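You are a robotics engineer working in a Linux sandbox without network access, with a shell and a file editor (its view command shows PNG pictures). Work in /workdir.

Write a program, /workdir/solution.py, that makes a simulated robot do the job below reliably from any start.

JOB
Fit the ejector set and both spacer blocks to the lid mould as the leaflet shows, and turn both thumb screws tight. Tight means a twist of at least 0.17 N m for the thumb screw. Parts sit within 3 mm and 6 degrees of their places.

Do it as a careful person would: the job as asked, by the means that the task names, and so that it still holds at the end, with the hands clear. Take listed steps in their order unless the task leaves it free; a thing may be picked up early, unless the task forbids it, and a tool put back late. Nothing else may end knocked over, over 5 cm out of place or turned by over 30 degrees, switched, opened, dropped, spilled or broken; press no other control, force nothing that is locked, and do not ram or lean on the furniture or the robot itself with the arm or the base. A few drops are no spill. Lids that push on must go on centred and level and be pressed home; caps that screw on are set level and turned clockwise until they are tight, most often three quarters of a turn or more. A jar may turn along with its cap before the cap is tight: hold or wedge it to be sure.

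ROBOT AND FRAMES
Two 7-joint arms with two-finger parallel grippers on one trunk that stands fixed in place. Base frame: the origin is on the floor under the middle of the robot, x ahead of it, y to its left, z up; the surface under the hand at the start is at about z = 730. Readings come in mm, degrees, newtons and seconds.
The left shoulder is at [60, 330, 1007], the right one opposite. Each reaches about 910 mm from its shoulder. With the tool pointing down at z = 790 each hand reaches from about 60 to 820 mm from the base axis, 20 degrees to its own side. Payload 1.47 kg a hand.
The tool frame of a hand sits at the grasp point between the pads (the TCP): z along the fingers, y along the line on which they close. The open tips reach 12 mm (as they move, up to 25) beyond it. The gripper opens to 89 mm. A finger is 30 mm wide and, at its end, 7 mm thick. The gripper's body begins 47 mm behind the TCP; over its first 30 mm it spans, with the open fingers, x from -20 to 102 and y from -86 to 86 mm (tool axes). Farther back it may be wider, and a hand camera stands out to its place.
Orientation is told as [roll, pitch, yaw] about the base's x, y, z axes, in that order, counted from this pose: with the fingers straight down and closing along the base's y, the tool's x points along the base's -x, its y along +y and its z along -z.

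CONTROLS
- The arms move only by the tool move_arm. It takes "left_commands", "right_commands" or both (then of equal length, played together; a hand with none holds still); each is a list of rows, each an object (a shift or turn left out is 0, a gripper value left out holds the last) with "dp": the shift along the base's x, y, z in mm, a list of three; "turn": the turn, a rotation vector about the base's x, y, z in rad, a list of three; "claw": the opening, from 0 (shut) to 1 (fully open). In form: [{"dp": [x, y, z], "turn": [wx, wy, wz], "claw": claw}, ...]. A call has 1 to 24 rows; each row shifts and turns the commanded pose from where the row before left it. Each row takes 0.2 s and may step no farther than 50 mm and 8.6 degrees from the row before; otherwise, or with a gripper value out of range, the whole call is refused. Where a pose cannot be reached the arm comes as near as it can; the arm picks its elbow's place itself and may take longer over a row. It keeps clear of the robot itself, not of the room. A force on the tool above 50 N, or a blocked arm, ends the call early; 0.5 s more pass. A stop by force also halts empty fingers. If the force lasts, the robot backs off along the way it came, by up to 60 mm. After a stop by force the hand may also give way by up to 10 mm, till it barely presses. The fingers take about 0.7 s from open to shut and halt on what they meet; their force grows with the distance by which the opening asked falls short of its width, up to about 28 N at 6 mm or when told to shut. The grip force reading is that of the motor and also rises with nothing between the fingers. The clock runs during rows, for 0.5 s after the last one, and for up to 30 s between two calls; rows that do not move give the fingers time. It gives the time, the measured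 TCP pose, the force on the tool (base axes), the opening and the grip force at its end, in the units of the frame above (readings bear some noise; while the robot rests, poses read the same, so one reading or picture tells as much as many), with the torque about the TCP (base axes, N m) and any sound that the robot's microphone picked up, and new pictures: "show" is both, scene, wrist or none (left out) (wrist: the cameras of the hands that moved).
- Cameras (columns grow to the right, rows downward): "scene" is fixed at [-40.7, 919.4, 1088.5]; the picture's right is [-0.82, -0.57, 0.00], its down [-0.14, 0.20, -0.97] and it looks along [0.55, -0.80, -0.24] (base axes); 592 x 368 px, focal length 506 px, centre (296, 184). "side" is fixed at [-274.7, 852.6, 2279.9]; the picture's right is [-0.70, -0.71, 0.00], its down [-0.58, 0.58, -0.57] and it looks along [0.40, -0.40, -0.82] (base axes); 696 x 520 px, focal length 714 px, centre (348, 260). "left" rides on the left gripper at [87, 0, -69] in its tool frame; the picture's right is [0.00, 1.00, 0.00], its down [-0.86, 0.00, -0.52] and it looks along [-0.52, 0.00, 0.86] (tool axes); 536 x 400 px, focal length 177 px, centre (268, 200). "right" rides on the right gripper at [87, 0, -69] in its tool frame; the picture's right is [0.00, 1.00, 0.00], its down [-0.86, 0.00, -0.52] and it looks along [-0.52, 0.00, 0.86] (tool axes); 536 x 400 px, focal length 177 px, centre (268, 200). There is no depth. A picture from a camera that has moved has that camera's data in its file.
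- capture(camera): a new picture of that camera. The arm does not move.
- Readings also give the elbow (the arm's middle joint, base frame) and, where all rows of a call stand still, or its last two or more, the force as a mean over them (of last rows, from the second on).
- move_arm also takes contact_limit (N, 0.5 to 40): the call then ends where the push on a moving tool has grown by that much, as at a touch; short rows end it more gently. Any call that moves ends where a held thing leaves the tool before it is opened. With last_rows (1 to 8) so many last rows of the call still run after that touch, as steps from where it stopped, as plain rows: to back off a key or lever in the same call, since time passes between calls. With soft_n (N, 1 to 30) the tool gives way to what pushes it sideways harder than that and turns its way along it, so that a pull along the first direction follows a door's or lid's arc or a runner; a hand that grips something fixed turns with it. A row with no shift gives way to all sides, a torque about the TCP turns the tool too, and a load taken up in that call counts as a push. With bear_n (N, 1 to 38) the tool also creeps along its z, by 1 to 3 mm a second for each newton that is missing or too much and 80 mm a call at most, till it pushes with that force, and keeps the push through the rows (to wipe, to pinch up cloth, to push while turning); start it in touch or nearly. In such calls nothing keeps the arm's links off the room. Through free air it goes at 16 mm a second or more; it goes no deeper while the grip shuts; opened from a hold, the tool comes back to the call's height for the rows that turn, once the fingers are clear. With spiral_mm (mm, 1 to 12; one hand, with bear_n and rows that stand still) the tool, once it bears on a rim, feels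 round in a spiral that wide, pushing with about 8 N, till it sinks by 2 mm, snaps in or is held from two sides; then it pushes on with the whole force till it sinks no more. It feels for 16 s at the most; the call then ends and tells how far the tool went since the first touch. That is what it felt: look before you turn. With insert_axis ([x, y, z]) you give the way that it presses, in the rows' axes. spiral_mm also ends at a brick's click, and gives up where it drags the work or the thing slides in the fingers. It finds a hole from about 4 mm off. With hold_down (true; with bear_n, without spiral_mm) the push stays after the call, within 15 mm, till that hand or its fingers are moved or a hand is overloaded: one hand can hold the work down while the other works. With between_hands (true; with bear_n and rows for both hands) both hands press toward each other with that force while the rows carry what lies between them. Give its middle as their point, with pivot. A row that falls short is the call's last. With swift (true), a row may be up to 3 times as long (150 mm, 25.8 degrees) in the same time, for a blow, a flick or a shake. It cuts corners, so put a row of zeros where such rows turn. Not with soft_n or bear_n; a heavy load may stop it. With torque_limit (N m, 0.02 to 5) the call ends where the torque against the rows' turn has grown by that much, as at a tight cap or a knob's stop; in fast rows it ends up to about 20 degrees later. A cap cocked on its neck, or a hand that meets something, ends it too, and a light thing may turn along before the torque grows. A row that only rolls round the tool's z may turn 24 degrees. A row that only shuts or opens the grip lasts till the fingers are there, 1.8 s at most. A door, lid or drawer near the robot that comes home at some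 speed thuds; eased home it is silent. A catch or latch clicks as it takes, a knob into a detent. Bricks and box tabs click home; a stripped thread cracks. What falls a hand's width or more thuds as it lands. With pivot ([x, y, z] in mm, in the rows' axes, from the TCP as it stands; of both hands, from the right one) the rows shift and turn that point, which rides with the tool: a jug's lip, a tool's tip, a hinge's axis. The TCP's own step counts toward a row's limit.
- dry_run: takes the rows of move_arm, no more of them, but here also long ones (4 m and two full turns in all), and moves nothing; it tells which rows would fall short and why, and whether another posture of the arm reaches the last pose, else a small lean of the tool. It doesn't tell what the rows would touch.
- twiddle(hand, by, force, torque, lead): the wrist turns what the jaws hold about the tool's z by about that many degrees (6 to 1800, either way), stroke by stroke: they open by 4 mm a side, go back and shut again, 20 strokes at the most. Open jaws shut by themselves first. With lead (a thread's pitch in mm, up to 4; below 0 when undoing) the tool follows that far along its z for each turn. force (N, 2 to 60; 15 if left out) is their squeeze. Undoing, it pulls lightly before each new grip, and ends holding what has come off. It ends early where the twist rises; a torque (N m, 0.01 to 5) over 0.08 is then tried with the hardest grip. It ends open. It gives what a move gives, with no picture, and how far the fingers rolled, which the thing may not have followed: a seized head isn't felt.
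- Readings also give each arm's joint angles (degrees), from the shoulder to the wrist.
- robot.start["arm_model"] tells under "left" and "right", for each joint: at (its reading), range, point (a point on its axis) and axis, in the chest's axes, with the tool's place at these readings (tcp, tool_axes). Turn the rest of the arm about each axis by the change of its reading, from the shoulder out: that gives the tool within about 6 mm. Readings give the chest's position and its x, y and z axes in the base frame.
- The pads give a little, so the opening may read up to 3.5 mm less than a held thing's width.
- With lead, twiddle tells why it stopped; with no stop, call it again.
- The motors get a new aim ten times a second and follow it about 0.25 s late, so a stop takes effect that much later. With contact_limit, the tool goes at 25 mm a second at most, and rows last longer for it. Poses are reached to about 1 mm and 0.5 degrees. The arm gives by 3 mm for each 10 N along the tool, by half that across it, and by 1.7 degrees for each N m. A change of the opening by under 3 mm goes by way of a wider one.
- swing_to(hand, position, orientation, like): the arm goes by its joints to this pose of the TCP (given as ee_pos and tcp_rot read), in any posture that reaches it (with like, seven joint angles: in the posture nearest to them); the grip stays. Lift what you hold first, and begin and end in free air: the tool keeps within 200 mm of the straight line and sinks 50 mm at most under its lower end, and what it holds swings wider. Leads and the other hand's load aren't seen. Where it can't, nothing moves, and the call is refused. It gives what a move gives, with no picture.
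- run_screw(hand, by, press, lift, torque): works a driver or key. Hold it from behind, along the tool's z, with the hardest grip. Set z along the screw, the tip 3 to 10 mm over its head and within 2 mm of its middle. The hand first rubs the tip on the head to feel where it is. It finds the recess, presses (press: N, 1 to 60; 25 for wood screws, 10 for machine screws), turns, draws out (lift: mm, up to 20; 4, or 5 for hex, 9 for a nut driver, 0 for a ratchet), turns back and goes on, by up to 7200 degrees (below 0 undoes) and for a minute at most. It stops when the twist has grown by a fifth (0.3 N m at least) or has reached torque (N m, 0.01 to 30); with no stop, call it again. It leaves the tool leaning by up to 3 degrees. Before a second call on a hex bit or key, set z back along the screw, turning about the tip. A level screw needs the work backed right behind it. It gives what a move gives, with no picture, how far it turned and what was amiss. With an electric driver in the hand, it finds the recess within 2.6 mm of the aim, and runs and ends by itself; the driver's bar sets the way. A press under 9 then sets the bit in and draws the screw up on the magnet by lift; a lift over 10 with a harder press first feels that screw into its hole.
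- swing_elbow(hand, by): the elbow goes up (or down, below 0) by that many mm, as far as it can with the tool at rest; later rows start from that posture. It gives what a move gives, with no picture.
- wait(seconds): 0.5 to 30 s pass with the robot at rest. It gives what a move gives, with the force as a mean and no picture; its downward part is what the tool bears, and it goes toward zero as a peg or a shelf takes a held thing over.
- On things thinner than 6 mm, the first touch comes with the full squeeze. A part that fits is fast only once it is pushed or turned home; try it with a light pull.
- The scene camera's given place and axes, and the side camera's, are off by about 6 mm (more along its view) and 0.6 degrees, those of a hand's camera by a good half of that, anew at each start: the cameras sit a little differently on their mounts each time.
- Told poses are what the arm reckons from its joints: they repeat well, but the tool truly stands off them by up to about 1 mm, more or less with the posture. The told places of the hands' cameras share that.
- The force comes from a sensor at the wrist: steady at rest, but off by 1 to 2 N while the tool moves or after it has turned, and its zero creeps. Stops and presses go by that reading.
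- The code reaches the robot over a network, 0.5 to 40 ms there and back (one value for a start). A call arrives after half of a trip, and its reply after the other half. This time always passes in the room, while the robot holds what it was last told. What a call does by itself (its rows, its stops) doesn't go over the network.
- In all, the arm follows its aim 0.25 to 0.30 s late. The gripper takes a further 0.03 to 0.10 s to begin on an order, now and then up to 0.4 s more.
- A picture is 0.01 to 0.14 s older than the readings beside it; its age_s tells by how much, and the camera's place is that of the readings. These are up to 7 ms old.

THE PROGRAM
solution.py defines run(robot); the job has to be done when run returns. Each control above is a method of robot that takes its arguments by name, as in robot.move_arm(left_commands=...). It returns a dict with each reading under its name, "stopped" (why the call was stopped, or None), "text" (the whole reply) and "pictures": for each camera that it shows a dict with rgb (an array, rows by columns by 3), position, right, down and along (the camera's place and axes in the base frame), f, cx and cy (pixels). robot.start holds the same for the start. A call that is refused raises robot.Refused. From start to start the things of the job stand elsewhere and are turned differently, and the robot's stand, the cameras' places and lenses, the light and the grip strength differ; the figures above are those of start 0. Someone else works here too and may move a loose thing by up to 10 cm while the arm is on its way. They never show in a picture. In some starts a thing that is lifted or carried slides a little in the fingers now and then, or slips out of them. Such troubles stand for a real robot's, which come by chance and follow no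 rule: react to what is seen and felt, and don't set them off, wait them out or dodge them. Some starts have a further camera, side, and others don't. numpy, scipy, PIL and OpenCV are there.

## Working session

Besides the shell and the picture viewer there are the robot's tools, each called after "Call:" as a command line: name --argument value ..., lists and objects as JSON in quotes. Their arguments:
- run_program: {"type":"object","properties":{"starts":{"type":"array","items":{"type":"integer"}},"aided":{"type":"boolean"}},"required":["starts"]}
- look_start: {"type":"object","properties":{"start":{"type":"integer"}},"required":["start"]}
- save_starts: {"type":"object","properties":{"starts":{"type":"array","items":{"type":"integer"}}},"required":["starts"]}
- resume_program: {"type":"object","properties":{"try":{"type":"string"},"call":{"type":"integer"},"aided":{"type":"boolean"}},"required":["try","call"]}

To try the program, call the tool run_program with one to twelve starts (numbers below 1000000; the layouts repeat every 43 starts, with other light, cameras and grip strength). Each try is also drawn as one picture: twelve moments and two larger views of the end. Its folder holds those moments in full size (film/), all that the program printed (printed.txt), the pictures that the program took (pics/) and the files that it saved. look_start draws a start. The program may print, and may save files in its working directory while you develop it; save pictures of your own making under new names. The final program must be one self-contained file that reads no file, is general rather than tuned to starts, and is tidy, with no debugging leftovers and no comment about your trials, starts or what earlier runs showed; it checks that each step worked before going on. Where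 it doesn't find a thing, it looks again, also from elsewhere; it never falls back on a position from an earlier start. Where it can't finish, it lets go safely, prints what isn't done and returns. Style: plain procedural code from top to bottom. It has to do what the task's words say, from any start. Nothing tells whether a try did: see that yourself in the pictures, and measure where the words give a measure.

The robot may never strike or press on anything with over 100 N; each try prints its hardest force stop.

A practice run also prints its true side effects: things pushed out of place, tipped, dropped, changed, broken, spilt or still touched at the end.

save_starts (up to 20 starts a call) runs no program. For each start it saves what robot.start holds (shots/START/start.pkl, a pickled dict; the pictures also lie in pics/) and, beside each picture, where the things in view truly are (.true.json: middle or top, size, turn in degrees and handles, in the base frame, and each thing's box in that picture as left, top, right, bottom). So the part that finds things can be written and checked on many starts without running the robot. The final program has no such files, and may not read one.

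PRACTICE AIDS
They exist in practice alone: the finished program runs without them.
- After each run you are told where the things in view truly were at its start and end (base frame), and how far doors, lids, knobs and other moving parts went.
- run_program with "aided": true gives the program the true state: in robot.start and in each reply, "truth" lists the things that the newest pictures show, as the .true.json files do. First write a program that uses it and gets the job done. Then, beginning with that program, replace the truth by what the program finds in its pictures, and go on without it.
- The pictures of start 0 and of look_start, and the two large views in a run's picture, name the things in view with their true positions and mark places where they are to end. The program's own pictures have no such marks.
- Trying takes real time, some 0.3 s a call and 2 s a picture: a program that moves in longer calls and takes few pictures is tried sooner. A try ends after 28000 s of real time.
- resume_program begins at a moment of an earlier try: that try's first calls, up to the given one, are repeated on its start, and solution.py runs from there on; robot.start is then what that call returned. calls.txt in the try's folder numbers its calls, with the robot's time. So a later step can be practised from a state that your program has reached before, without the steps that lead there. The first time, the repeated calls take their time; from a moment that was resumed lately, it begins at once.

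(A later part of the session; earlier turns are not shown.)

```bash
cd /workdir && ls src dev runs && wc -l src/*.py && cat src/00_head.py src/10_geometry.py src/15_shapes.py src/20_motion.py
```

```text
dev:
a.png
b.png
ba.py
base0.py
build.sh
c.png
layouts.py
lib.py
ma.png
marks.py
mb.png
ms.png
t.py
tsurvey.py
u.py
views.py
wrap.py
x1.py
x2.py
x_common.py

runs:
004_start0
005_start21
005_start8
006_start1
006_start16
006_start21
006_start8
007_start21
008_start38
009_start3
009_start38
009_start4
009_start5
009_start6
009_start7

src:
00_head.py
10_geometry.py
15_shapes.py
20_motion.py
30_pictures.py
35_fitting.py
37_search.py
40_calibrate.py
50_planning.py
55_travel.py
60_finding.py
70_handling.py
90_run.py
  123 src/00_head.py
   53 src/10_geometry.py
  169 src/15_shapes.py
  124 src/20_motion.py
   73 src/30_pictures.py
  120 src/35_fitting.py
  183 src/37_search.py
   81 src/40_calibrate.py
  164 src/50_planning.py
   71 src/55_travel.py
  130 src/60_finding.py
  310 src/70_handling.py
   33 src/90_run.py
 1634 total
"""Fits the ejector set and both spacer blocks to the lid mould, in the leaflet's order.

Lengths are in mm and angles in degrees. Poses are 4 x 4 matrices in the base frame unless named
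otherwise. The mould's frame lies in the middle of its foot, x away from the robot and y along it.
A part's frame lies in the middle of its underside, as the part stands when it is fitted.
"""

import functools
import itertools

import cv2
import numpy as np
from scipy import ndimage
from scipy.optimize import least_squares
from scipy.spatial.transform import Rotation

# ---------------------------------------------------------------- the robot

UP = np.array([0.0, 0.0, 1.0])
POINTING_DOWN = np.diag([-1.0, 1.0, -1.0])
HANDS = ("left", "right")
SHOULDER = {"left": np.array([60.0, 330.0, 1007.0]), "right": np.array([60.0, -330.0, 1007.0])}
WRIST_BEHIND_TCP = 247.0
WRIST_REACH = (215.0, 714.0)
FULL_OPENING = 89.0
HALF_FINGER = 15.0
RELEASE_ROOM = 9.0

# ---------------------------------------------------------------- the kit

TABLE_Z = 730.0
BOARD_THICKNESS = 12.0
MOULD_TOP = 52.0
PILLAR_SPOTS = [(0, 78), (0, -78)]
PIN_SPOTS = [(26, -48), (26, 48), (-26, -48), (-26, 48)]
SCREW_SPOTS = [(0, 38), (0, -38)]
SPACER_SPOTS = [(62, 0), (-62, 0)]
DOWEL_SPOTS = [(0, 70), (0, -70)]
MOULD_HOLES = [(*spot, 6.3) for spot in PILLAR_SPOTS] + [(*spot, 3.5) for spot in PIN_SPOTS]

# Solids are (round or not, x, y, half size in x, half size in y, lowest z, highest z).
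FIXTURES = [
    (False, 100, 0, 345, 590, -50, -BOARD_THICKNESS),                       # table
    (False, -40, 0, 170, 440, -BOARD_THICKNESS, 0),                         # board
    (False, 125, 0, 5, 440, 0, 24),                                         # its rail
    (False, 0, 0, 75, 115, 0, MOULD_TOP),                                   # mould
    (False, -155, 270, 13, 89, 0, 22),                                      # rack of the pins
    (False, -155, -270, 13, 98, 0, 22),                                     # rack of pillars and screws
    *[(False, 50, y, 35, 5, 0, 9) for y in (-333, -207, 207, 333)],         # battens under the plates
    *[(True, x, y, 4, 4, MOULD_TOP, 65) for x, _ in SPACER_SPOTS for _, y in DOWEL_SPOTS],
]
LEAFLET = [(False, 260 + 18 * step, 0, 100, 300, -12, 18 + 30 * step) for step in range(9)]

PLATE_RIM = [(37, 33), (37, 92), (34, 95), (-34, 95), (-37, 92), (-37, 33), (-22, 27.5), (-22, -27.5),
             (-37, -33), (-37, -92), (-34, -95), (34, -95), (37, -92), (37, -33), (22, -27.5), (22, 27.5)]
PLATE_SOLIDS = [(False, 0, 63, 37, 32, 0, 10), (False, 0, -63, 37, 32, 0, 10), (False, 0, 0, 22, 31, 0, 10)]
PLATE_HOLES = [(*spot, 6.4) for spot in PILLAR_SPOTS] + [(*spot, 3.2) for spot in SCREW_SPOTS]

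# In the leaflet's order.
# stores: where the kit keeps such parts.  spots, level: where they belong.
# travel: the way down from first meeting their counterpart.  mates: their points that must line up.
# width: between the fingers.  bites: how far the finger tips reach down past the top, best first.
# drops: heights over their place from which they may slide home by themselves.
# rests: turns about their y in which they come to lie.  ups: axes that may point up when set aside.
PARTS = {
    "guide pillar": {
        "solids": [(True, 0, 0, 4.5, 4.5, 0, 3), (True, 0, 0, 6, 6, 3, 67), (True, 0, 0, 4.5, 4.5, 67, 70)],
        "rings": [(4.5, 0), (4.5, 70)], "holes": [], "height": 70, "either end up": True,
        "stores": [(-155, -192, 0), (-155, -242, 0)], "spots": PILLAR_SPOTS, "level": 30, "travel": 22,
        "mates": [(0, 0)], "width": 12, "bites": [26, 18], "drops": [0, 6], "rests": [90], "ups": "x"},
    "spring sleeve": {
        "solids": [(True, 0, 0, 12.5, 12.5, 0, 20)],
        "rings": [(12.25, 0.5), (12.1, 20)], "holes": [(0, 0, 6.6)], "height": 20, "either end up": True,
        "stores": [], "spots": PILLAR_SPOTS, "level": 52, "travel": 48,
        "mates": [(0, 0)], "width": 25, "bites": [17, 12], "drops": [0, 6, 12, 20, 28], "rests": [0, 90], "ups": "zx"},
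    "pin plate": {
        "solids": PLATE_SOLIDS, "rim": PLATE_RIM,
        "holes": PLATE_HOLES + [(*spot, 5.4) for spot in PIN_SPOTS], "height": 10, "either end up": False,
        "stores": [(50, 270, 9)], "spots": [(0, 0)], "level": 72, "travel": 28,
        "mates": PILLAR_SPOTS, "width": 44, "bites": [16, 12, 8.5], "drops": [0], "rests": [0], "ups": "z"},
    "ejector pin": {
        "solids": [(True, 0, 0, 2.5, 2.5, 0, 68), (True, 0, 0, 5, 5, 68, 72)],
        "rings": [(2, 0), (5, 68), (4.7, 72)], "holes": [], "height": 72, "either end up": False,
        "stores": [(-155, y, 0) for y in (201, 247, 293, 339)], "spots": PIN_SPOTS, "level": 10, "travel": 68,
        "mates": [(0, 0)], "width": 10, "bites": [16], "drops": [22, 30, 38], "rests": [88], "ups": "x"},
    "back plate": {
        "solids": PLATE_SOLIDS, "rim": PLATE_RIM,
        "holes": PLATE_HOLES, "height": 10, "either end up": False,
        "stores": [(50, -270, 9)], "spots": [(0, 0)], "level": 82, "travel": 18,
        "mates": PILLAR_SPOTS, "width": 44, "bites": [14, 8.5], "drops": [0, 6], "rests": [0], "ups": "z"},
    "thumb screw": {
        "solids": [(True, 0, 0, 2.5, 2.5, 0, 15), (True, 0, 0, 5.5, 5.5, 15, 25), (True, 0, 0, 12.3, 12.3, 25, 38)],
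        "rings": [(2, 0), (5.5, 15), (12.3, 25), (12, 38)], "holes": [], "height": 38, "either end up": False,
        "stores": [(-155, -294, 7), (-155, -348, 7)], "spots": SCREW_SPOTS, "level": 81, "travel": 11,
        "mates": [(0, 0)], "width": 25, "bites": [17], "drops": [0], "rests": [90, 90, 68, 180], "ups": "x"},
    "spacer block": {
        "solids": [(False, 0, 0, 11, 95, 0, 48)], "rim": [(11, 95), (-11, 95), (-11, -95), (11, -95)],
        "holes": [(*spot, 4.6) for spot in DOWEL_SPOTS], "height": 48, "either end up": True,
        "stores": [], "spots": SPACER_SPOTS, "level": 52, "travel": 13,
        "mates": DOWEL_SPOTS, "width": 22, "bites": [26, 18], "drops": [0], "rests": [0, 90], "ups": "zyx"},
}
SCREW_SEAT = 77.0
SCREW_LEAD = 1.0
SCREW_TORQUE = 0.25

# ---------------------------------------------------------------- looking for parts

TABLE_AREA = np.array([[-245, -540], [150, 540]])
SURVEYS = [[(-180, 110, 0), (-170, 360, 0), (5, 370, 0), (5, 130, 0)],
           [(-90, 0, 60), (-200, 200, 60), (-110, 420, 40), (60, 280, 70), (60, 220, -70), (-90, 300, -70)]]
SURE_MATCH = 0.36

STATE = {}


class Trouble(Exception):
    """A step did not work out and may be tried again."""


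class Impossible(Exception):
    """The job cannot be finished."""


# ---------------------------------------------------------------- geometry

def unit(vector):
    vector = np.asarray(vector, float)
    return vector / np.maximum(np.linalg.norm(vector, axis=-1, keepdims=True), 1e-9)


def turn_about(axis, degrees):
    return Rotation.from_rotvec(unit(axis) * np.radians(degrees)).as_matrix()


def turn_between(a, b):
    """The shortest turn from one direction to another, as a rotation vector."""
    normal = np.cross(a, b)
    return unit(normal) * np.arctan2(np.linalg.norm(normal), np.dot(a, b))


def frame(place=(0, 0, 0), axes=np.eye(3)):
    pose = np.eye(4)
    pose[:3, :3], pose[:3, 3] = axes, place
    return pose


def inverse(pose):
    return frame(-pose[:3, 3] @ pose[:3, :3], pose[:3, :3].T)


def apply(pose, points):
    return np.asarray(points, float) @ pose[:3, :3].T + pose[:3, 3]


def moved(pose, way):
    return frame(pose[:3, 3] + way, pose[:3, :3])


def at_height(pose, z):
    return moved(pose, UP * (z - pose[2, 3]))


def nudged(pose, change):
    """The pose after a shift (mm) and a turn (degrees), both in its own axes."""
    return pose @ frame(change[:3], Rotation.from_rotvec(change[3:6], degrees=True).as_matrix())


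def pose_gap(a, b):
    turn = Rotation.from_matrix(a[:3, :3].T @ b[:3, :3]).magnitude()
    return np.linalg.norm(a[:3, 3] - b[:3, 3]), np.degrees(turn)


def heading_of(vector):
    return np.degrees(np.arctan2(vector[1], vector[0]))


# ---------------------------------------------------------------- shapes

def solid_distance(solid, points):
    """Distance from points to a solid, below 0 inside it."""
    round_solid, x, y, half_x, half_y, low, high = solid
    offset = points - [x, y, (low + high) / 2]
    beyond = np.abs(offset) - [half_x, half_y, (high - low) / 2]
    if round_solid:
        beyond = np.stack([np.hypot(offset[..., 0], offset[..., 1]) - half_x, beyond[..., 2]], -1)
    return np.linalg.norm(np.maximum(beyond, 0), axis=-1) + np.minimum(beyond.max(-1), 0)


def distance_to(bodies, points, limit=25.0):
    """Distance, up to a limit, from points to the nearest of some (pose, solids)."""
    distance = np.full(points.shape[:-1], limit)
    for pose, solids in bodies:
        local = apply(inverse(pose), points)
        x, y, z = local.T.copy()
        for solid in solids:
            near = (np.abs(x - solid[1]) < solid[3] + limit) & (np.abs(y - solid[2]) < solid[4] + limit) & (z < solid[6] + limit)
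            if near.any():
                distance[near] = np.minimum(distance[near], solid_distance(solid, local[near]))
    return distance


def surroundings(without=None):
    """The fixtures and all parts whose place is known, but for one, as (pose, solids)."""
    return [(STATE["mould"], FIXTURES)] + [(part["pose"], PARTS[part["kind"]]["solids"]) for part in STATE["parts"]
                                           if part is not without and part["pose"] is not None]


def skin(solids, spacing):
    """Points all over the surfaces of some solids."""
    clouds = []
    for round_solid, x, y, half_x, half_y, low, high in solids:
        half = np.array([half_x, half_y, (high - low) / 2])
        cube = np.stack(np.meshgrid(*[np.linspace(-1, 1, int(2 * h / spacing) + 2) for h in half]), -1).reshape(-1, 3)
        cube = cube[np.abs(cube).max(1) == 1]
        if round_solid:
            cube[:, :2] = unit(cube[:, :2]) * np.abs(cube[:, :2]).max(1, keepdims=True)
        clouds.append(cube * half + [x, y, (low + high) / 2])
    return np.concatenate(clouds)


def finger_reach(opening):
    """How far the finger tips stand out beyond the TCP; they swing on links of 55 mm."""
    return np.sqrt(55.0 ** 2 - (opening / 2 - 8.9) ** 2) - 30.0


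def gripper_solids(opening):
    tip = finger_reach(opening)
    solids = [(False, 0, 0, 20, 50, -77, -47), (False, 84, 0, 18, 24, -95, -47),
              (False, 55, 0, 25, 12, -130, -80), (False, 0, 0, 40, 62, -130, -77), (True, 0, 0, 48, 48, -230, -130)]
    for side in (1, -1):
        for thickness, half_width, start, end in ((7.5, HALF_FINGER, 0, 20), (15, HALF_FINGER, 20, 44), (38, 18, 44, 100)):
            solids.append((False, 0, side * (opening + thickness) / 2, half_width, thickness / 2, tip - end, tip - start))
    return solids


@functools.cache
def gripper_skin(opening):
    return skin(gripper_solids(opening), 6.0)


@functools.cache
def part_skin(kind):
    return skin(PARTS[kind]["solids"], 6.0)


def clearance(tool, opening, bodies):
    """The least distance, up to 12 mm, between a gripper and the leaflet or some bodies."""
    return distance_to(bodies + [(STATE["mould"], LEAFLET)], apply(tool, gripper_skin(opening)), 12.0).min()


def is_round(kind):
    return "rim" not in PARTS[kind]


def middle_of(kind, pose):
    return apply(pose, UP * PARTS[kind]["height"] / 2)


def first_hit(bodies, eye, points, margin=0.0):
    """At which share of the way from an eye to each point some bodies, grown by a margin, begin."""
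    share = np.full(len(points), 1e3)
    for pose, solids in bodies:
        start = apply(inverse(pose), eye)
        way = (apply(inverse(pose), points) - start + 1e-7).T.copy()
        for round_solid, x, y, half_x, half_y, low, high in solids:
            offset = (start - [x, y, (low + high) / 2])[:, None]
            half = np.array([[half_x], [half_y], [(high - low) / 2]]) + margin
            middle, span = -offset / way, half / np.abs(way)
            enter, leave = (middle - span).max(0), (middle + span).min(0)
            if round_solid:
                scale = (way[:2] ** 2).sum(0)
                nearest = -(offset[:2] * way[:2]).sum(0) / scale
                chord = np.sqrt(np.maximum(nearest ** 2 - ((offset[:2] ** 2).sum() - half[0] ** 2) / scale, 0))
                enter, leave = np.maximum(enter, nearest - chord), np.minimum(leave, nearest + chord)
            share = np.where(np.maximum(enter, 0) < leave, np.minimum(share, enter), share)
    return share


def straight_edge(start, end, faces, spacing):
    """Short pieces of an edge: rows of middle, course and the normals of the two faces that meet there."""
    start, end = np.array(start, float), np.array(end, float)
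    count = int(np.linalg.norm(end - start) / spacing) + 1
    shares = (np.arange(count)[:, None] + 0.5) / count
    return np.stack(np.broadcast_arrays(start + shares * (end - start), (end - start) / count, *faces), 1)


def round_edge(x, y, z, radius, faces_up, is_hole=False, spacing=1.3):
    angles = np.linspace(0, 2 * np.pi, int(2 * np.pi * radius / spacing), endpoint=False)
    spokes = np.stack([np.cos(angles), np.sin(angles), 0 * angles], 1)
    face = UP if faces_up else -UP
    return np.stack(np.broadcast_arrays([x, y, z] + radius * spokes, spacing * np.cross(UP, spokes),
                                        face, face if is_hole else spokes), 1)


def prism_edges(rim, low, high, spacing=4.0):
    corners = np.array([[x, y, 0.0] for x, y in rim])
    outward = unit(np.cross(corners - np.roll(corners, 1, 0), UP))
    edges = []
    for i, corner in enumerate(corners):
        for z, face in ((low, -UP), (high, UP)):
            edges.append(straight_edge(corners[i - 1] + z * UP, corner + z * UP, (face, outward[i]), spacing))
        if high - low > 20:
            edges.append(straight_edge(corners[i - 1] + low * UP, corners[i - 1] + high * UP, outward[[i - 1, i]], spacing))
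    return edges


@functools.cache
def edges_of(kind):
    """All edges of a part; the flanks of a round one are those seen from its x side."""
    shape = PARTS[kind]
    edges = [round_edge(x, y, z, radius, z > 0, True) for x, y, radius in shape["holes"] for z in (0, shape["height"])]
    if not is_round(kind):
        return np.concatenate(edges + prism_edges(shape["rim"], 0, shape["height"]))
    edges += [round_edge(0, 0, z, radius, z == shape["height"]) for radius, z in shape["rings"]]
    for _, _, _, radius, _, low, high in shape["solids"]:
        edges += [straight_edge((0, y, low), (0, y, high), [(1, 0, 0)] * 2, 2.0) for y in (radius, -radius)]
    return np.concatenate(edges)


@functools.cache
def fixture_edges():
    edges = [round_edge(x, y, MOULD_TOP, radius, True) for x, y, radius in MOULD_HOLES]
    for round_solid, x, y, a, b, low, high in FIXTURES[1:]:
        if not round_solid:
            edges += prism_edges([(x + a, y + b), (x - a, y + b), (x - a, y - b), (x + a, y - b)], low, high)
    return np.concatenate(edges)


def facing(kind, poses, eye):
    """Turns about a part's own z that bring its edges into the form in which an eye sees them."""
    turns = np.tile(np.eye(3), (len(poses), 1, 1))
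    if is_round(kind):
        x, y = unit(np.einsum("nji,nj->ni", poses[:, :3, :2], eye - poses[:, :3, 3]) + 1e-6).T
        turns[:, :2, :2] = np.moveaxis([[x, -y], [y, x]], 2, 0)
    return turns


def outline(kind, pose, eye, others=()):
    """The middles and the courses of the pieces of a part's edges that an eye can see."""
    edges = edges_of(kind) @ facing(kind, pose[None], eye)[0].T
    edges = edges[first_hit([(pose, PARTS[kind]["solids"])], eye, apply(pose, edges[:, 0]), -0.25) > 1]
    edges = edges[first_hit(others, eye, apply(pose, edges[:, 0]), -1.5) > 1]
    return edges[:, 0], edges[:, 1]


# ---------------------------------------------------------------- moving the arms

def order(name, **arguments):
    """Calls a control of the robot and keeps its readings."""
    reply = getattr(STATE["robot"], name)(**arguments)
    if "left_ee_pos" in reply:
        STATE["reading"] = reply
    return reply


def reading(hand, name):
    return np.array(STATE["reading"][f"{hand}_{name}"], float)


def tool_pose(hand):
    """The pose read, less the small offset by which this arm disagrees with the other."""
    axes = Rotation.from_euler("xyz", reading(hand, "tcp_rot"), degrees=True).as_matrix()
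    return STATE["offset"][hand] @ frame(reading(hand, "ee_pos"), axes @ POINTING_DOWN)


def tool_force(hand):
    steady = f"{hand}_mean force" in STATE["reading"]
    return reading(hand, "mean force" if steady else "contact_force")


def tool_axes(yaw, lean=0.0):
    """Fingers down and turned by yaw; a lean over 0 lifts the camera's side."""
    return turn_about(UP, yaw) @ turn_about([0, 1, 0], lean) @ POINTING_DOWN


def bearing(hand, place):
    return np.degrees(np.arctan2(place[1] - SHOULDER[hand][1], place[0] - SHOULDER[hand][0]))


def yaw_and_tilt(hand, pose):
    """The tool's yaw, within the one turn that the wrist allows there, and its tilt vector."""
    tilt = turn_between(-UP, pose[:3, 2])
    level = Rotation.from_rotvec(-tilt).apply(pose[:3, 0])
    start = bearing(hand, pose[:3, 3])
    return start + (np.degrees(np.arctan2(-level[1], -level[0])) - start) % 360, tilt


def poses_between(hand, start, end, step=40.0, angle=7.5):
    (yaw0, tilt0), (yaw1, tilt1) = yaw_and_tilt(hand, start), yaw_and_tilt(hand, end)
    if abs(yaw1 - yaw0) > 345:
        yaw1 -= 360 * np.sign(yaw1 - yaw0)
    turn = abs(yaw1 - yaw0) + np.degrees(np.linalg.norm(tilt1 - tilt0))
    way = end[:3, 3] - start[:3, 3]
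    count = int(np.ceil(max(np.linalg.norm(way) / step, turn / angle, 1)))
    return [frame(start[:3, 3] + way * share,
                  Rotation.from_rotvec(tilt0 + (tilt1 - tilt0) * share).as_matrix()
                  @ tool_axes(yaw0 + (yaw1 - yaw0) * share))
            for share in np.arange(1, count + 1) / count]


def rows_through(hand, goals, step=40.0, angle=7.5):
    poses = [tool_pose(hand)]
    for goal in goals:
        poses += poses_between(hand, poses[-1], goal, step, angle)
    return [{"dp": (b[:3, 3] - a[:3, 3]).tolist(),
             "turn": Rotation.from_matrix(b[:3, :3] @ a[:3, :3].T).as_rotvec().tolist()}
            for a, b in zip(poses, poses[1:])]


def play(hand, rows, **options):
    """Runs any number of rows. Returns why they were stopped, or None."""
    for first in range(0, len(rows), 24):
        reply = order("move_arm", **{f"{hand}_commands": rows[first:first + 24]}, **options)
        part = STATE["held"][hand]
        if part is not None and ("left the tool" in reply["text"] or reading(hand, "width") < 0.4 * part["width"]):
            STATE["held"][hand] = None
            lose(part, tool_pose(hand)[:3, 3])
            raise Trouble(f"the {part['kind']} left the fingers")
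        if reply["stopped"]:
            return reply["stopped"]
    return None


def lose(part, near):
    """Notes that a part has to be looked for."""
    part.update({"last pose": part["pose"], "pose": None, "near": near, "spot": None})


def still(count):
    return [{"dp": [0.0, 0.0, 0.0]} for _ in range(count)]


def go(hand, *goals, opening=None, step=40.0, **options):
    """Goes through some poses. Returns why it was stopped, or None."""
    for first in range(0, len(goals), 16):
        rows = rows_through(hand, goals[first:first + 16], step)
        if opening is not None:
            rows[0]["claw"] = float(min(opening / FULL_OPENING, 1.0))
        stopped = play(hand, rows, **options)
        if stopped:
            return stopped
    return None


def shift(hand, way, step=40.0, rest=0, **options):
    count = int(np.ceil(max(np.linalg.norm(way) / step, 1)))
    rows = [{"dp": (np.array(way, float) / count).tolist()} for _ in range(count)]
    return play(hand, rows + still(rest), **options)


def set_opening(hand, opening):
    play(hand, [{"claw": float(np.clip(opening / FULL_OPENING, 0.0, 1.0))}] + still(2))
    return float(reading(hand, "width"))


def swing(hand, pose):
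    """Goes to a pose by the joints, with the elbow up. False if the robot refuses."""
    sign = 1 if hand == "right" else -1
    heading = bearing(hand, pose[:3, 3])
    wrist = 180 + heading - yaw_and_tilt(hand, pose)[0]
    angles = Rotation.from_matrix(pose[:3, :3] @ POINTING_DOWN).as_euler("xyz", degrees=True)
    try:
        order("swing_to", hand=hand, position=pose[:3, 3].tolist(), orientation=angles.tolist(),
              like=[float(sign * heading), 0, 0, 110, 0, 70, float(sign * wrist)])
    except STATE["robot"].Refused:
        return False
    return True
```

```bash
cd /workdir && cat src/30_pictures.py src/35_fitting.py src/37_search.py src/40_calibrate.py
```

```text
# ---------------------------------------------------------------- pictures

def look(hand):
    """A picture from a hand's camera, with the tool's pose and opening at that moment."""
    reply = order("move_arm", **{f"{hand}_commands": still(2)}, show="wrist")
    return as_view(hand, reply["pictures"][hand])


def as_view(hand, picture):
    return {"hand": hand, "tool": tool_pose(hand), "opening": float(reading(hand, "width")),
            "rgb": np.asarray(picture["rgb"], np.float32), "f": picture["f"],
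            "centre": np.array([picture["cx"], picture["cy"]]) - 0.5}


def camera_pose(view):
    return view["tool"] @ STATE["mount"][view["hand"]]


def project(view, points, camera=None):
    local = apply(inverse(camera_pose(view) if camera is None else camera), points)
    return view["centre"] + view["f"] * local[..., :2] / np.maximum(local[..., 2:], 1.0)


def point_at(view, pixel, z):
    """Where the ray through a pixel meets the level plane at height z."""
    camera = camera_pose(view)
    ray = camera[:3, :3] @ np.append((np.array(pixel) - view["centre"]) / view["f"], 1.0)
    return camera[:3, 3] + ray * (z - camera[2, 3]) / min(ray[2], -1e-3)


def sample(image, pixels, outside=0.0, how=cv2.INTER_LINEAR):
    """The image's values at a table of pixel positions."""
    pixels = np.clip(pixels, -1e4, 1e4).astype(np.float32)
    return cv2.remap(image, pixels, None, how, borderValue=(outside,) * 3)


def grid(pose, half_x, half_y, cell):
    """A table of points in a pose's x-y plane."""
    x, y = np.meshgrid(np.arange(-half_x, half_x + 1e-6, cell),
                       np.arange(-half_y, half_y + 1e-6, cell), indexing="ij")
    return apply(pose, np.dstack([x, y, 0 * x]))


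def find_hole(view, pose, radius, search=0.0):
    """The middle of a dark round hole near a pose and in its x-y plane, or None."""
    grey = view["rgb"].mean(2)
    if search:
        cell, border = 0.5, np.ceil(radius + 3)
        points = grid(pose, search + border, search + border, cell)
        disc = np.linalg.norm(grid(frame(), border, border, cell), axis=2) > radius
        match = cv2.matchTemplate(np.log(sample(grey, project(view, points)) + 10),
                                  disc.astype(np.float32), cv2.TM_CCOEFF_NORMED)
        if match.max() < 0.7:
            return None
        row, column = np.array(np.unravel_index(match.argmax(), match.shape)) + len(disc) // 2
        pose = frame(points[row, column], pose[:3, :3])
    angles = np.linspace(0, 2 * np.pi, 48, endpoint=False)
    spokes = np.stack([np.cos(angles), np.sin(angles), 0 * angles], 1)
    steps = np.arange(-2.2, 2.21, 0.1)
    for _ in range(3):
        pixels = project(view, apply(pose, spokes[:, None] * (radius + steps)[:, None]))
        if pixels.min() < 2 or (pixels > np.array(grey.shape[::-1]) - 3).any():
            return None
        slope = np.gradient(sample(grey, pixels, how=cv2.INTER_CUBIC), axis=1)
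        slope = ndimage.gaussian_filter1d(slope, 2.0, axis=1)
        weight = np.clip(slope - 0.4 * slope.max(1, keepdims=True), 0, None) + 1e-9
        rim = weight @ steps / weight.sum(1)
        fit = least_squares(lambda x: spokes[:, :2] @ x[:2] + x[2] - rim, np.zeros(3),
                            loss="cauchy", f_scale=0.15)
        pose, radius = pose @ frame([fit.x[0], fit.x[1], 0]), radius + fit.x[2]
    return pose[:3, 3] if np.percentile(np.abs(fit.fun), 80) < 0.3 else None


# ---------------------------------------------------------------- matching parts to pictures

def free_mask(view):
    """1 where a picture is not covered by the hand that took it."""
    if "free" not in view:
        free = np.zeros(view["rgb"].shape[:2], np.uint8)
        free[2:-2, 2:-2] = 1
        mount = STATE["mount"][view["hand"]]
        for solid in gripper_solids(view["opening"]):
            if solid[1] == 0 and solid[6] > -100:
                corners = project(view, skin([solid], 500.0), mount)
                cv2.fillConvexPoly(free, cv2.convexHull(np.round(corners).astype(np.int32)), 0)
        view["free"] = cv2.erode(free, np.ones((3, 3), np.uint8)).astype(np.float32)
    return view["free"]


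def slopes(view):
    """The structure tensor of a picture."""
    if "slopes" not in view:
        shade = np.log(view["rgb"] + 25)
        du, dv = (ndimage.gaussian_filter(shade, (1, 1, 0), order) for order in ((0, 1, 0), (1, 0, 0)))
        view["slopes"] = np.dstack([(du * du).mean(2), (du * dv).mean(2), (dv * dv).mean(2)])
    return view["slopes"]


def in_picture(view, poses, points, directions):
    """Pixels of pieces of edge, their unit normals, and how well they are in sight, for many poses."""
    world = points @ poses[:, :3, :3].transpose(0, 2, 1) + poses[:, None, :3, 3]
    pixels = project(view, world)
    along = project(view, world + directions @ poses[:, :3, :3].transpose(0, 2, 1)) - pixels
    seen = (sample(free_mask(view), pixels) > 0.99) * np.minimum(np.linalg.norm(along, axis=2) / 1.5, 1)
    return pixels, unit(along)[..., ::-1] * [1, -1], seen


def edge_match(views, kind, poses, others=(), across=(0, 0, 0)):
    """How well, from 0 to 1, the pictures show a part's edges at each of some poses close to the first.

    Edges that run along the direction `across` are left out.
    """
    poses = np.array(poses)
    total, count = np.zeros(len(poses)), np.zeros(len(poses))
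    for view in views:
        points, directions = outline(kind, poses[0], camera_pose(view)[:3, 3], others)
        keep = np.abs(unit(directions) @ poses[0, :3, :3].T @ across) < 0.9
        if not keep.any():
            continue
        pixels, normals, seen = in_picture(view, poses, points[keep], directions[keep])
        uu, uv, vv = np.moveaxis(sample(slopes(view), pixels), 2, 0)
        across = uu * normals[..., 0] ** 2 + 2 * uv * normals[..., 0] * normals[..., 1] + vv * normals[..., 1] ** 2
        strength = np.maximum(np.sqrt(np.abs(across)) - 1.5 * np.sqrt(np.abs(uu + vv - across)), 0)
        total += (strength / (strength + 0.025) * seen).sum(1)
        count += seen.sum(1)
    return total / np.maximum(count, max(0.8 * count.max(), 10))


def nearest_edges(view, pixels, normals, reach):
    """How far along each normal the picture's edge lies, and how clear it is, from 0 to 1."""
    steps = np.arange(-reach - 1.5, reach + 1.6, 0.25)
    lines = pixels[:, None] + normals[:, None] * steps[:, None]
    sideways = normals[:, None, ::-1] * [1, -1]
    colours = np.mean([sample(view["rgb"], lines + side * sideways, how=cv2.INTER_CUBIC) for side in (-0.8, 0, 0.8)], 0)
    slope = np.linalg.norm(ndimage.gaussian_filter1d(colours, 2.0, axis=1, order=1), axis=2) * 4 / np.sqrt(3)
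    peaks = (slope >= np.roll(slope, 1, 1)) & (slope > np.roll(slope, -1, 1)) & (np.abs(steps) <= reach)
    contrast = slope / (colours.mean(2) + 25)
    clear = peaks * contrast ** 2 / (contrast ** 2 + 0.05 ** 2)
    best = np.clip((clear * contrast ** 0.25 * np.exp(-(steps / reach) ** 2)).argmax(1), 1, len(steps) - 2)
    rows = np.arange(len(best))
    before, at, after = (slope[rows, best + step] for step in (-1, 0, 1))
    return steps[best] + 0.125 * (after - before) / np.maximum(2 * at - before - after, 1e-3), clear[rows, best]


def refine(views, kind, start, freedom, others=(), reaches=(3.0, 2.0, 1.5, 1.5), about=None):
    """Draws a part's pose onto the edges in some pictures.

    freedom tells how far it may be off along and about the axes of the pose `about`.
    """
    about = frame(middle_of(kind, start)) if about is None else about
    relative = inverse(about) @ start

    def pose_for(x):
        return nudged(about, x * freedom) @ relative

    def misfit(x, matches):
        pose = pose_for(x)
        gaps = [(((project(view, apply(pose, points)) - pixels) * normals).sum(1), clear)
                for view, points, pixels, normals, clear in matches]
        return np.concatenate([x] + [0.6 * clear * np.sign(gap) * np.sqrt(np.log1p((gap / 0.6) ** 2)) for gap, clear in gaps])

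    x = np.zeros(6)
    for reach in reaches:
        matches, pose = [], pose_for(x)
        for view in views:
            points, directions = outline(kind, pose, camera_pose(view)[:3, 3], others)
            if len(points):
                pixels, normals, seen = (a[0] for a in in_picture(view, pose[None], points, directions))
                gap, clear = nearest_edges(view, pixels, normals, reach)
                matches.append((view, points, pixels + gap[:, None] * normals, normals, clear * seen))
        x = least_squares(misfit, x, args=(matches,), max_nfev=12).x
    return pose_for(x)


def spread(pose, first, second, reach, step):
    """The pose, then copies of it shifted over a disc spanned by two directions."""
    steps = np.arange(-round(reach / step), round(reach / step) + 1) * step
    offsets = sorted(((a, b) for a in steps for b in steps if np.hypot(a, b) <= reach + 1e-6), key=lambda o: np.hypot(*o))
    poses = np.tile(pose, (len(offsets), 1, 1))
    poses[:, :3, 3] += np.array(offsets) @ np.array([first, second], float)
    return poses


def best_shift(views, kind, guesses, reach, step, others=(), plane=((1, 0, 0), (0, 1, 0))):
    """For each guess the shifted copy that matches best, as (match, pose), best first."""
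    results = []
    for guess in guesses:
        poses = spread(guess, *plane, reach, step)
        match = edge_match(views, kind, poses, others)
        results.append((match.max(), poses[match.argmax()]))
    return sorted(results, key=lambda result: -result[0])


# ---------------------------------------------------------------- searching pictures for a part that may lie anyhow

def colour_map(view, kind):
    """How much each pixel has the colour of a kind of part, from 0 to 1."""
    red, green, blue = np.moveaxis(np.log(view["rgb"] + 12), 2, 0)
    if kind == "spring sleeve":
        excess = np.minimum(red - green - 0.25, red - 2 * green + blue)
    elif kind == "thumb screw":
        excess = np.minimum(green - blue - 0.3, red - green + 0.3)
    elif kind == "back plate":
        excess = blue - red - 0.1
    elif kind == "spacer block":
        excess = (np.percentile(green[free_mask(view) > 0], 70) - np.maximum(red, blue) - 0.3) / 3
    else:
        excess = 0.55 - np.abs(red - blue)
    return cv2.blur(np.clip(excess / 0.25, 0, 1), (3, 3))


def new_edges(view, part):
    """A picture's thinned edges as vectors of twice their angle; those of known things count less."""
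    uu, uv, vv = np.moveaxis(slopes(view), 2, 0)
    strength, angle = np.sqrt(np.hypot(uu - vv, 2 * uv)), np.arctan2(2 * uv, uu - vv)
    du, dv = (np.int16(1e4 * strength * turn(angle / 2)) for turn in (np.cos, np.sin))
    weight = (cv2.Canny(du, dv, 120, 250, L2gradient=True) > 0) * strength ** 2 / (strength ** 2 + 0.035 ** 2)
    novelty = free_mask(view).copy()
    eye, others = camera_pose(view)[:3, 3], surroundings(part)
    known = [(STATE["mould"], fixture_edges()[:, 0], fixture_edges()[:, 1])]
    known += [(other["pose"], *outline(other["kind"], other["pose"], eye)) for other in STATE["parts"]
              if other is not part and other["pose"] is not None]
    for pose, points, courses in known:
        points, courses = apply(pose, points), courses @ pose[:3, :3].T
        seen = (first_hit(others, eye, points, -0.5) > 1) & (apply(inverse(camera_pose(view)), points)[:, 2] > 20)
        lines = project(view, np.stack([points - courses / 2, points + courses / 2], 1)[seen])
        cv2.polylines(novelty, list(np.round(lines).astype(np.int32)), False, 0.35, 2)
    weight *= novelty * free_mask(view)
    return np.dstack([-weight * np.cos(angle), -weight * np.sin(angle)])


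def known_depth(view, bodies):
    """For each pixel how deep the sight goes before it meets a known body or the hand."""
    height, width = view["rgb"].shape[:2]
    pixels = np.stack(np.meshgrid(np.arange(1.5, width, 4), np.arange(1.5, height, 4)), -1)
    rays = np.dstack([(pixels - view["centre"]) / view["f"], np.ones(pixels.shape[:2])])
    camera = camera_pose(view)
    depth = first_hit(bodies, camera[:3, 3], apply(camera, rays.reshape(-1, 3)), -2.0).reshape(rays.shape[:2])
    return cv2.resize(depth.astype(np.float32), (width, height), interpolation=cv2.INTER_NEAREST) * free_mask(view)


def clues(view, part):
    """For each blur a map of new edges, of the part's colour and of the known depth."""
    edges, rest = new_edges(view, part), [colour_map(view, part["kind"]), known_depth(view, surroundings(part))]
    return {blur: np.dstack([cv2.GaussianBlur(edges, (0, 0), blur) * 2.5 * blur, *rest]) for blur in (4.0, 2.0, 1.0)}


def core_of(kind):
    """A few points well inside a part."""
    _, _, _, half_x, _, low, high = max(PARTS[kind]["solids"], key=lambda solid: solid[3] * (solid[6] - solid[5]))
    return np.array([[0, y, (low + high) / 2] for y in ((0.7 * half_x, -0.7 * half_x) if is_round(kind) else (-86, -55, 0, 55, 86))])


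def rough_match(views, maps, kind, poses):
    """How well, from 0 to 1, the clues in some pictures fit a part at each of very many poses."""
    edges = edges_of(kind)
    edges = edges[np.linspace(0, len(edges) - 1, 56 if len(poses) > 5000 else 180).astype(int)].astype(np.float32)
    core = core_of(kind)
    found, in_sight, whole = np.zeros((3, len(poses)))
    for view, clue in zip(views, maps):
        camera = camera_pose(view)
        local = inverse(camera) @ poses
        middles = local[:, :3, 3] + local[:, :3, 2] * PARTS[kind]["height"] / 2
        near = np.flatnonzero((np.linalg.norm(middles, axis=1) < 430)
                              & (np.abs(middles[:, :2]) < middles[:, 2:] * view["centre"] / view["f"]).all(1))
        for batch in np.split(near, np.arange(2000, len(near), 2000)) if len(near) else ():
            axes = (local[batch, :3, :3] @ facing(kind, poses[batch], camera[:3, 3])).astype(np.float32)
            place = local[batch, :3, 3].astype(np.float32)
            eye = -np.einsum("nji,nj->ni", axes, place)
            turned_to = np.any([eye @ edges[:, i].T > (edges[:, 0] * edges[:, i]).sum(1) for i in (2, 3)], 0)
            x, y, z = (axes[:, i] @ edges[:, 0].T + place[:, i:i + 1] for i in range(3))
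            dx, dy, dz = (axes[:, i] @ np.float32(unit(edges[:, 1]).T) for i in range(3))
            u, v = x / np.maximum(z, 1), y / np.maximum(z, 1)
            du, dv = dx - u * dz, dy - v * dz
            size = du * du + dv * dv + 1e-6
            values = sample(clue, np.dstack([u, v]) * np.float32(view["f"]) + np.float32(view["centre"]))
            agreement = (values[..., 0] * (du * du - dv * dv) + values[..., 1] * 2 * du * dv) / size
            weight = turned_to * np.sqrt(np.minimum(size, 1))
            seen = weight * (z < values[..., 3] + 2)
            colour = sample(clue, project(view, core @ axes.transpose(0, 2, 1) + place[:, None], frame()))[..., 2]
            found[batch] += (seen * np.clip(agreement, -0.1, 1)).sum(1) * (0.5 + 0.5 * colour.mean(1))
            in_sight[batch] += 0.8 * seen.sum(1) + 0.2 * weight.sum(1)
            whole[batch] = np.maximum(whole[batch], weight.sum(1))
    return found / (in_sight + 0.5 * whole + 1)


def height_map(bodies):
    """The height of the highest body over the table round the mould, in cells of 2 mm."""
    points = grid(frame(STATE["mould"][:3, 3]), 400, 700, 2.0)
    heights = np.full(points.shape[:2], STATE["mould"][2, 3] - BOARD_THICKNESS - 5, np.float32)
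    for pose, solids in bodies:
        for solid in solids:
            if pose[2, 2] > 0.99:
                inside = solid_distance(solid, apply(inverse(pose), points) * [1, 1, 0] + UP * (solid[6] - 1.5)) < -1
                heights[inside] = np.maximum(heights[inside], pose[2, 3] + solid[6])
            else:
                cloud = apply(pose, skin([solid], 1.4))
                cells = np.round((cloud - points[0, 0])[:, :2] / 2).astype(int)
                np.maximum.at(heights, tuple(np.clip(cells, 0, np.array(heights.shape) - 1).T), cloud[:, 2])
    return heights


def at_rest(kind, heights, guesses):
    """Poses of a part's middle, let down onto a height map, for guesses of x, y and turns about y, x and z."""
    cloud = part_skin(kind) if is_round(kind) else edges_of(kind)[:, 0]
    cloud = np.float32(cloud[np.linspace(0, len(cloud) - 1, 120).astype(int)] - UP * PARTS[kind]["height"] / 2)
    poses = np.tile(np.eye(4), (len(guesses), 1, 1))
    poses[:, :3, :3], poses[:, :2, 3] = Rotation.from_euler("yxz", guesses[:, 2:], degrees=True).as_matrix(), guesses[:, :2]
    for batch in np.split(np.arange(len(poses)), np.arange(4000, len(poses), 4000)):
        corner = np.float32(guesses[batch, :2] - STATE["mould"][:2, 3] + [400, 700])
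        x, y, z = (np.float32(poses[batch, i, :3]) @ cloud.T for i in range(3))
        cells = np.dstack([y + corner[:, 1:], x + corner[:, :1]]) / 2
        poses[batch, 2, 3] = (sample(heights, cells, float(heights.min()), cv2.INTER_NEAREST) - z).max(1)
    return poses


def distinct(kind, poses, scores, count, apart):
    """The indices of the best poses that are not alike."""
    axis = poses[:, :3, 2] * max(PARTS[kind]["height"] / 2, 1.5 * apart)
    marks = [poses[:, :3, 3] + poses[:, :3, 2] * PARTS[kind]["height"] / 2,
             axis if not PARTS[kind]["either end up"] else np.abs(axis),
             np.abs(poses[:, :3, 1]) * (0 if is_round(kind) else 90)]
    marks, left, chosen = np.hstack(marks), np.argsort(-scores)[:40 * count], []
    while len(left) and len(chosen) < count:
        chosen.append(left[0])
        left = left[np.linalg.norm(marks[left] - marks[left[0]], axis=1) > apart]
    return chosen


def rate(views, maps, kind, heights, guesses):
    """The poses and matches for some guesses. Tilted ones that nothing props up are laid level."""
    poses, rests = at_rest(kind, heights, guesses), np.array(PARTS[kind]["rests"])
    tilted = np.append(np.flatnonzero(is_propped(kind, guesses)), 0)
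    level = guesses[tilted] * [1, 1, 0, 0, 1]
    level[:, 2] = rests[np.abs(guesses[tilted, 2:3] - rests).argmin(1)]
    level_poses = at_rest(kind, heights, level)
    falls = level_poses[:, 2, 3] < poses[tilted, 2, 3] + 0.5
    guesses[tilted[falls]], poses[tilted[falls]] = level[falls], level_poses[falls]
    poses = poses @ frame(-UP * PARTS[kind]["height"] / 2)
    return poses, rough_match(views, maps, kind, poses) * np.where(is_propped(kind, guesses), 0.9, 1.0)


def is_propped(kind, guesses):
    return ~np.isin(guesses[..., 2], PARTS[kind]["rests"]) | (guesses[..., 3] != 0)


def search(part, views, low, high, samples, apart, seats=()):
    """Likely poses of a part with its middle between two corners, or in a seat, as (match, pose), best first."""
    kind, others, random = part["kind"], surroundings(part), STATE["random"]
    maps, heights = [clues(view, part) for view in views], height_map(others)
    maps = {blur: [clue[min(blur, 2) if is_round(kind) else blur] for clue in maps] for blur in (4, 2, 1)}
    tilts = np.array([0, 0, 2, 0, 0] if is_round(kind) else [0, 0, 1.2, 0.8, 0])
    level = np.array([1, 1, 0, 0, 2 if is_round(kind) else 0.6])
    guesses = np.column_stack([random.uniform(low, high, (samples, 2)), random.choice(PARTS[kind]["rests"], samples),
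                               np.zeros(samples), random.uniform(0, 360, samples)])
    guesses += random.normal(0, 13, guesses.shape) * tilts * (random.random(guesses.shape) < 0.25)
    poses, scores = rate(views, maps[4], kind, heights, guesses)
    for count, step, blur in ((200, 7, 4), (120, 5, 2), (60, 4, 2), (40, 3, 2), (30, 2, 1), (20, 1.5, 1), (12, 1, 1)):
        guesses = np.repeat(guesses[distinct(kind, poses, scores, count, apart * (1 if count < 50 else 0.6))], 70, 0)
        size = step * random.choice([0.3, 1, 2.5], len(guesses)) * (np.arange(len(guesses)) % 70 > 0)
        guesses += random.normal(0, 1, guesses.shape) * size[:, None] * (level + tilts * (random.random(guesses.shape) < 0.3))
        guesses[:, :2] = np.clip(guesses[:, :2], low, high)
        poses, scores = rate(views, maps[blur], kind, heights, guesses)
        best = scores.reshape(-1, 70).argmax(1) + np.arange(0, len(guesses), 70)
        guesses, poses, scores = guesses[best], poses[best], scores[best]
    results = []
    for i in distinct(kind, poses, scores, 6, apart):
        propped = is_propped(kind, guesses[i])
        pose = refine(views, kind, poses[i], np.array([3, 3, 2, 3, 3, 3] if propped else [3, 3, 0.4, 0.3, 0.3, 3]), others)
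        match = rough_match(views, maps[1], kind, pose[None])[0] * (0.9 if propped else 1.0)
        results.append((max(match, scores[i]), pose if match > 0.9 * scores[i] else poses[i]))
    for seat in seats:
        results.append((1.1 * rough_match(views, maps[1], kind, spread(seat, (1, 0, 0), (0, 1, 0), 1.5, 0.5)).max(), seat))
    return sorted(results, key=lambda result: -result[0])


# ---------------------------------------------------------------- finding the mould

def hole_map(view, points, radius, cell):
    """How much each point of a table looks like the middle of a dark hole, from 0 to 1."""
    shade = np.log(sample(view["rgb"].mean(2), project(view, points)) + 8)
    shade = ndimage.gaussian_filter(shade, 0.3 * radius / cell)
    reach = (radius + 4) / cell
    around = [np.roll(shade, (round(reach * np.cos(a)), round(reach * np.sin(a))), (0, 1))
              for a in np.arange(8) * np.pi / 4]
    return np.clip((np.min(around, 0) - shade) / 0.6, 0, 1)


def search_mould(view, guess, half_x, half_y, yaws, cell):
    """The pose near a guess at which the mould's six holes match best, and the match."""
    points = grid(guess @ frame([0, 0, MOULD_TOP]), half_x + 100, half_y + 100, cell)
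    maps = {radius: ndimage.gaussian_filter(
                ndimage.maximum_filter(hole_map(view, points, radius, cell), round(7 / cell) | 1), 1)
            for radius in {hole[2] for hole in MOULD_HOLES}}
    best = (0.0, guess)
    for yaw in yaws:
        axes = turn_about(UP, yaw)
        score = np.mean([np.roll(maps[radius], np.round(-axes[:2] @ [x, y, 0] / cell).astype(int), (0, 1))
                         for x, y, radius in MOULD_HOLES], 0)
        if score.max() > best[0]:
            place = points[np.unravel_index(score.argmax(), score.shape)]
            best = (score.max(), frame(place - UP * MOULD_TOP, guess[:3, :3] @ axes))
    return best


def find_mould():
    """The rough pose of the mould's foot, from high above."""
    guess = frame([520, 0, TABLE_Z + BOARD_THICKNESS])
    found = []
    for x, y, z in ((510, 170, 1010), (420, 150, 1010), (600, 150, 1030), (500, 330, 1010)):
        for hand in HANDS:
            pose = frame([x, np.sign(SHOULDER[hand][1]) * y, z], tool_axes(180))
            if not swing(hand, pose):
                go(hand, pose)
            found.append(search_mould(look(hand), guess, 200, 260, range(-30, 31, 2), 1.5))
        score, pose = max(found, key=lambda result: result[0])
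        if score > 0.75:
            break
    if score < 0.55:
        raise Trouble("the lid mould is not in sight")
    return pose


def calibrate(hand):
    """Finds how a hand's camera truly sits, and the mould, by viewing its holes from all round."""
    rough, told = STATE["mould"], STATE["mount"][hand]
    sightings = []
    views = [(180, 0, 60, 105), (180, -20, 62, 90), (180, 22, 25, 75), (90, 0, 30, 70),
             (135, 0, 45, 75), (180, 0, 65, 50), (225, 0, 45, 75), (270, 0, 30, 70)]
    for yaw, lean, ahead, height in views:
        place = turn_about(UP, yaw) @ [ahead, 0, MOULD_TOP + height]
        go(hand, rough @ frame(place, tool_axes(yaw, lean)))
        view = look(hand)
        near = search_mould(view, rough, 15, 15, range(-4, 5), 1.0)[1]
        for x, y, radius in MOULD_HOLES:
            hole = find_hole(view, near @ frame([x, y, MOULD_TOP]), radius, search=8)
            if hole is not None:
                sightings.append((view, [x, y, MOULD_TOP], project(view, hole)))
    if len(sightings) < 20:
        raise Trouble("the holes of the mould are not seen well")

    def solution(x):
        return nudged(told, x[:6]), nudged(rough, [x[6], x[7], x[8], 0, 0, x[9]])

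    def misfit(x):
        mount, mould = solution(x)
        return np.concatenate([project(view, apply(mould, hole), view["tool"] @ mount) - pixel
                               for view, hole, pixel in sightings])

    fit = least_squares(misfit, least_squares(misfit, np.zeros(10)).x, loss="soft_l1", f_scale=0.3)
    dbg("calib", hand, len(sightings), fit.x, np.median(np.abs(fit.fun)), solution(fit.x)[1][:3, 3], heading_of(solution(fit.x)[1][:3, 0]))
    if np.median(np.abs(fit.fun)) > 0.6:
        raise Trouble("the views of the mould do not agree")
    STATE["mount"][hand], mould = solution(fit.x)
    return mould
```

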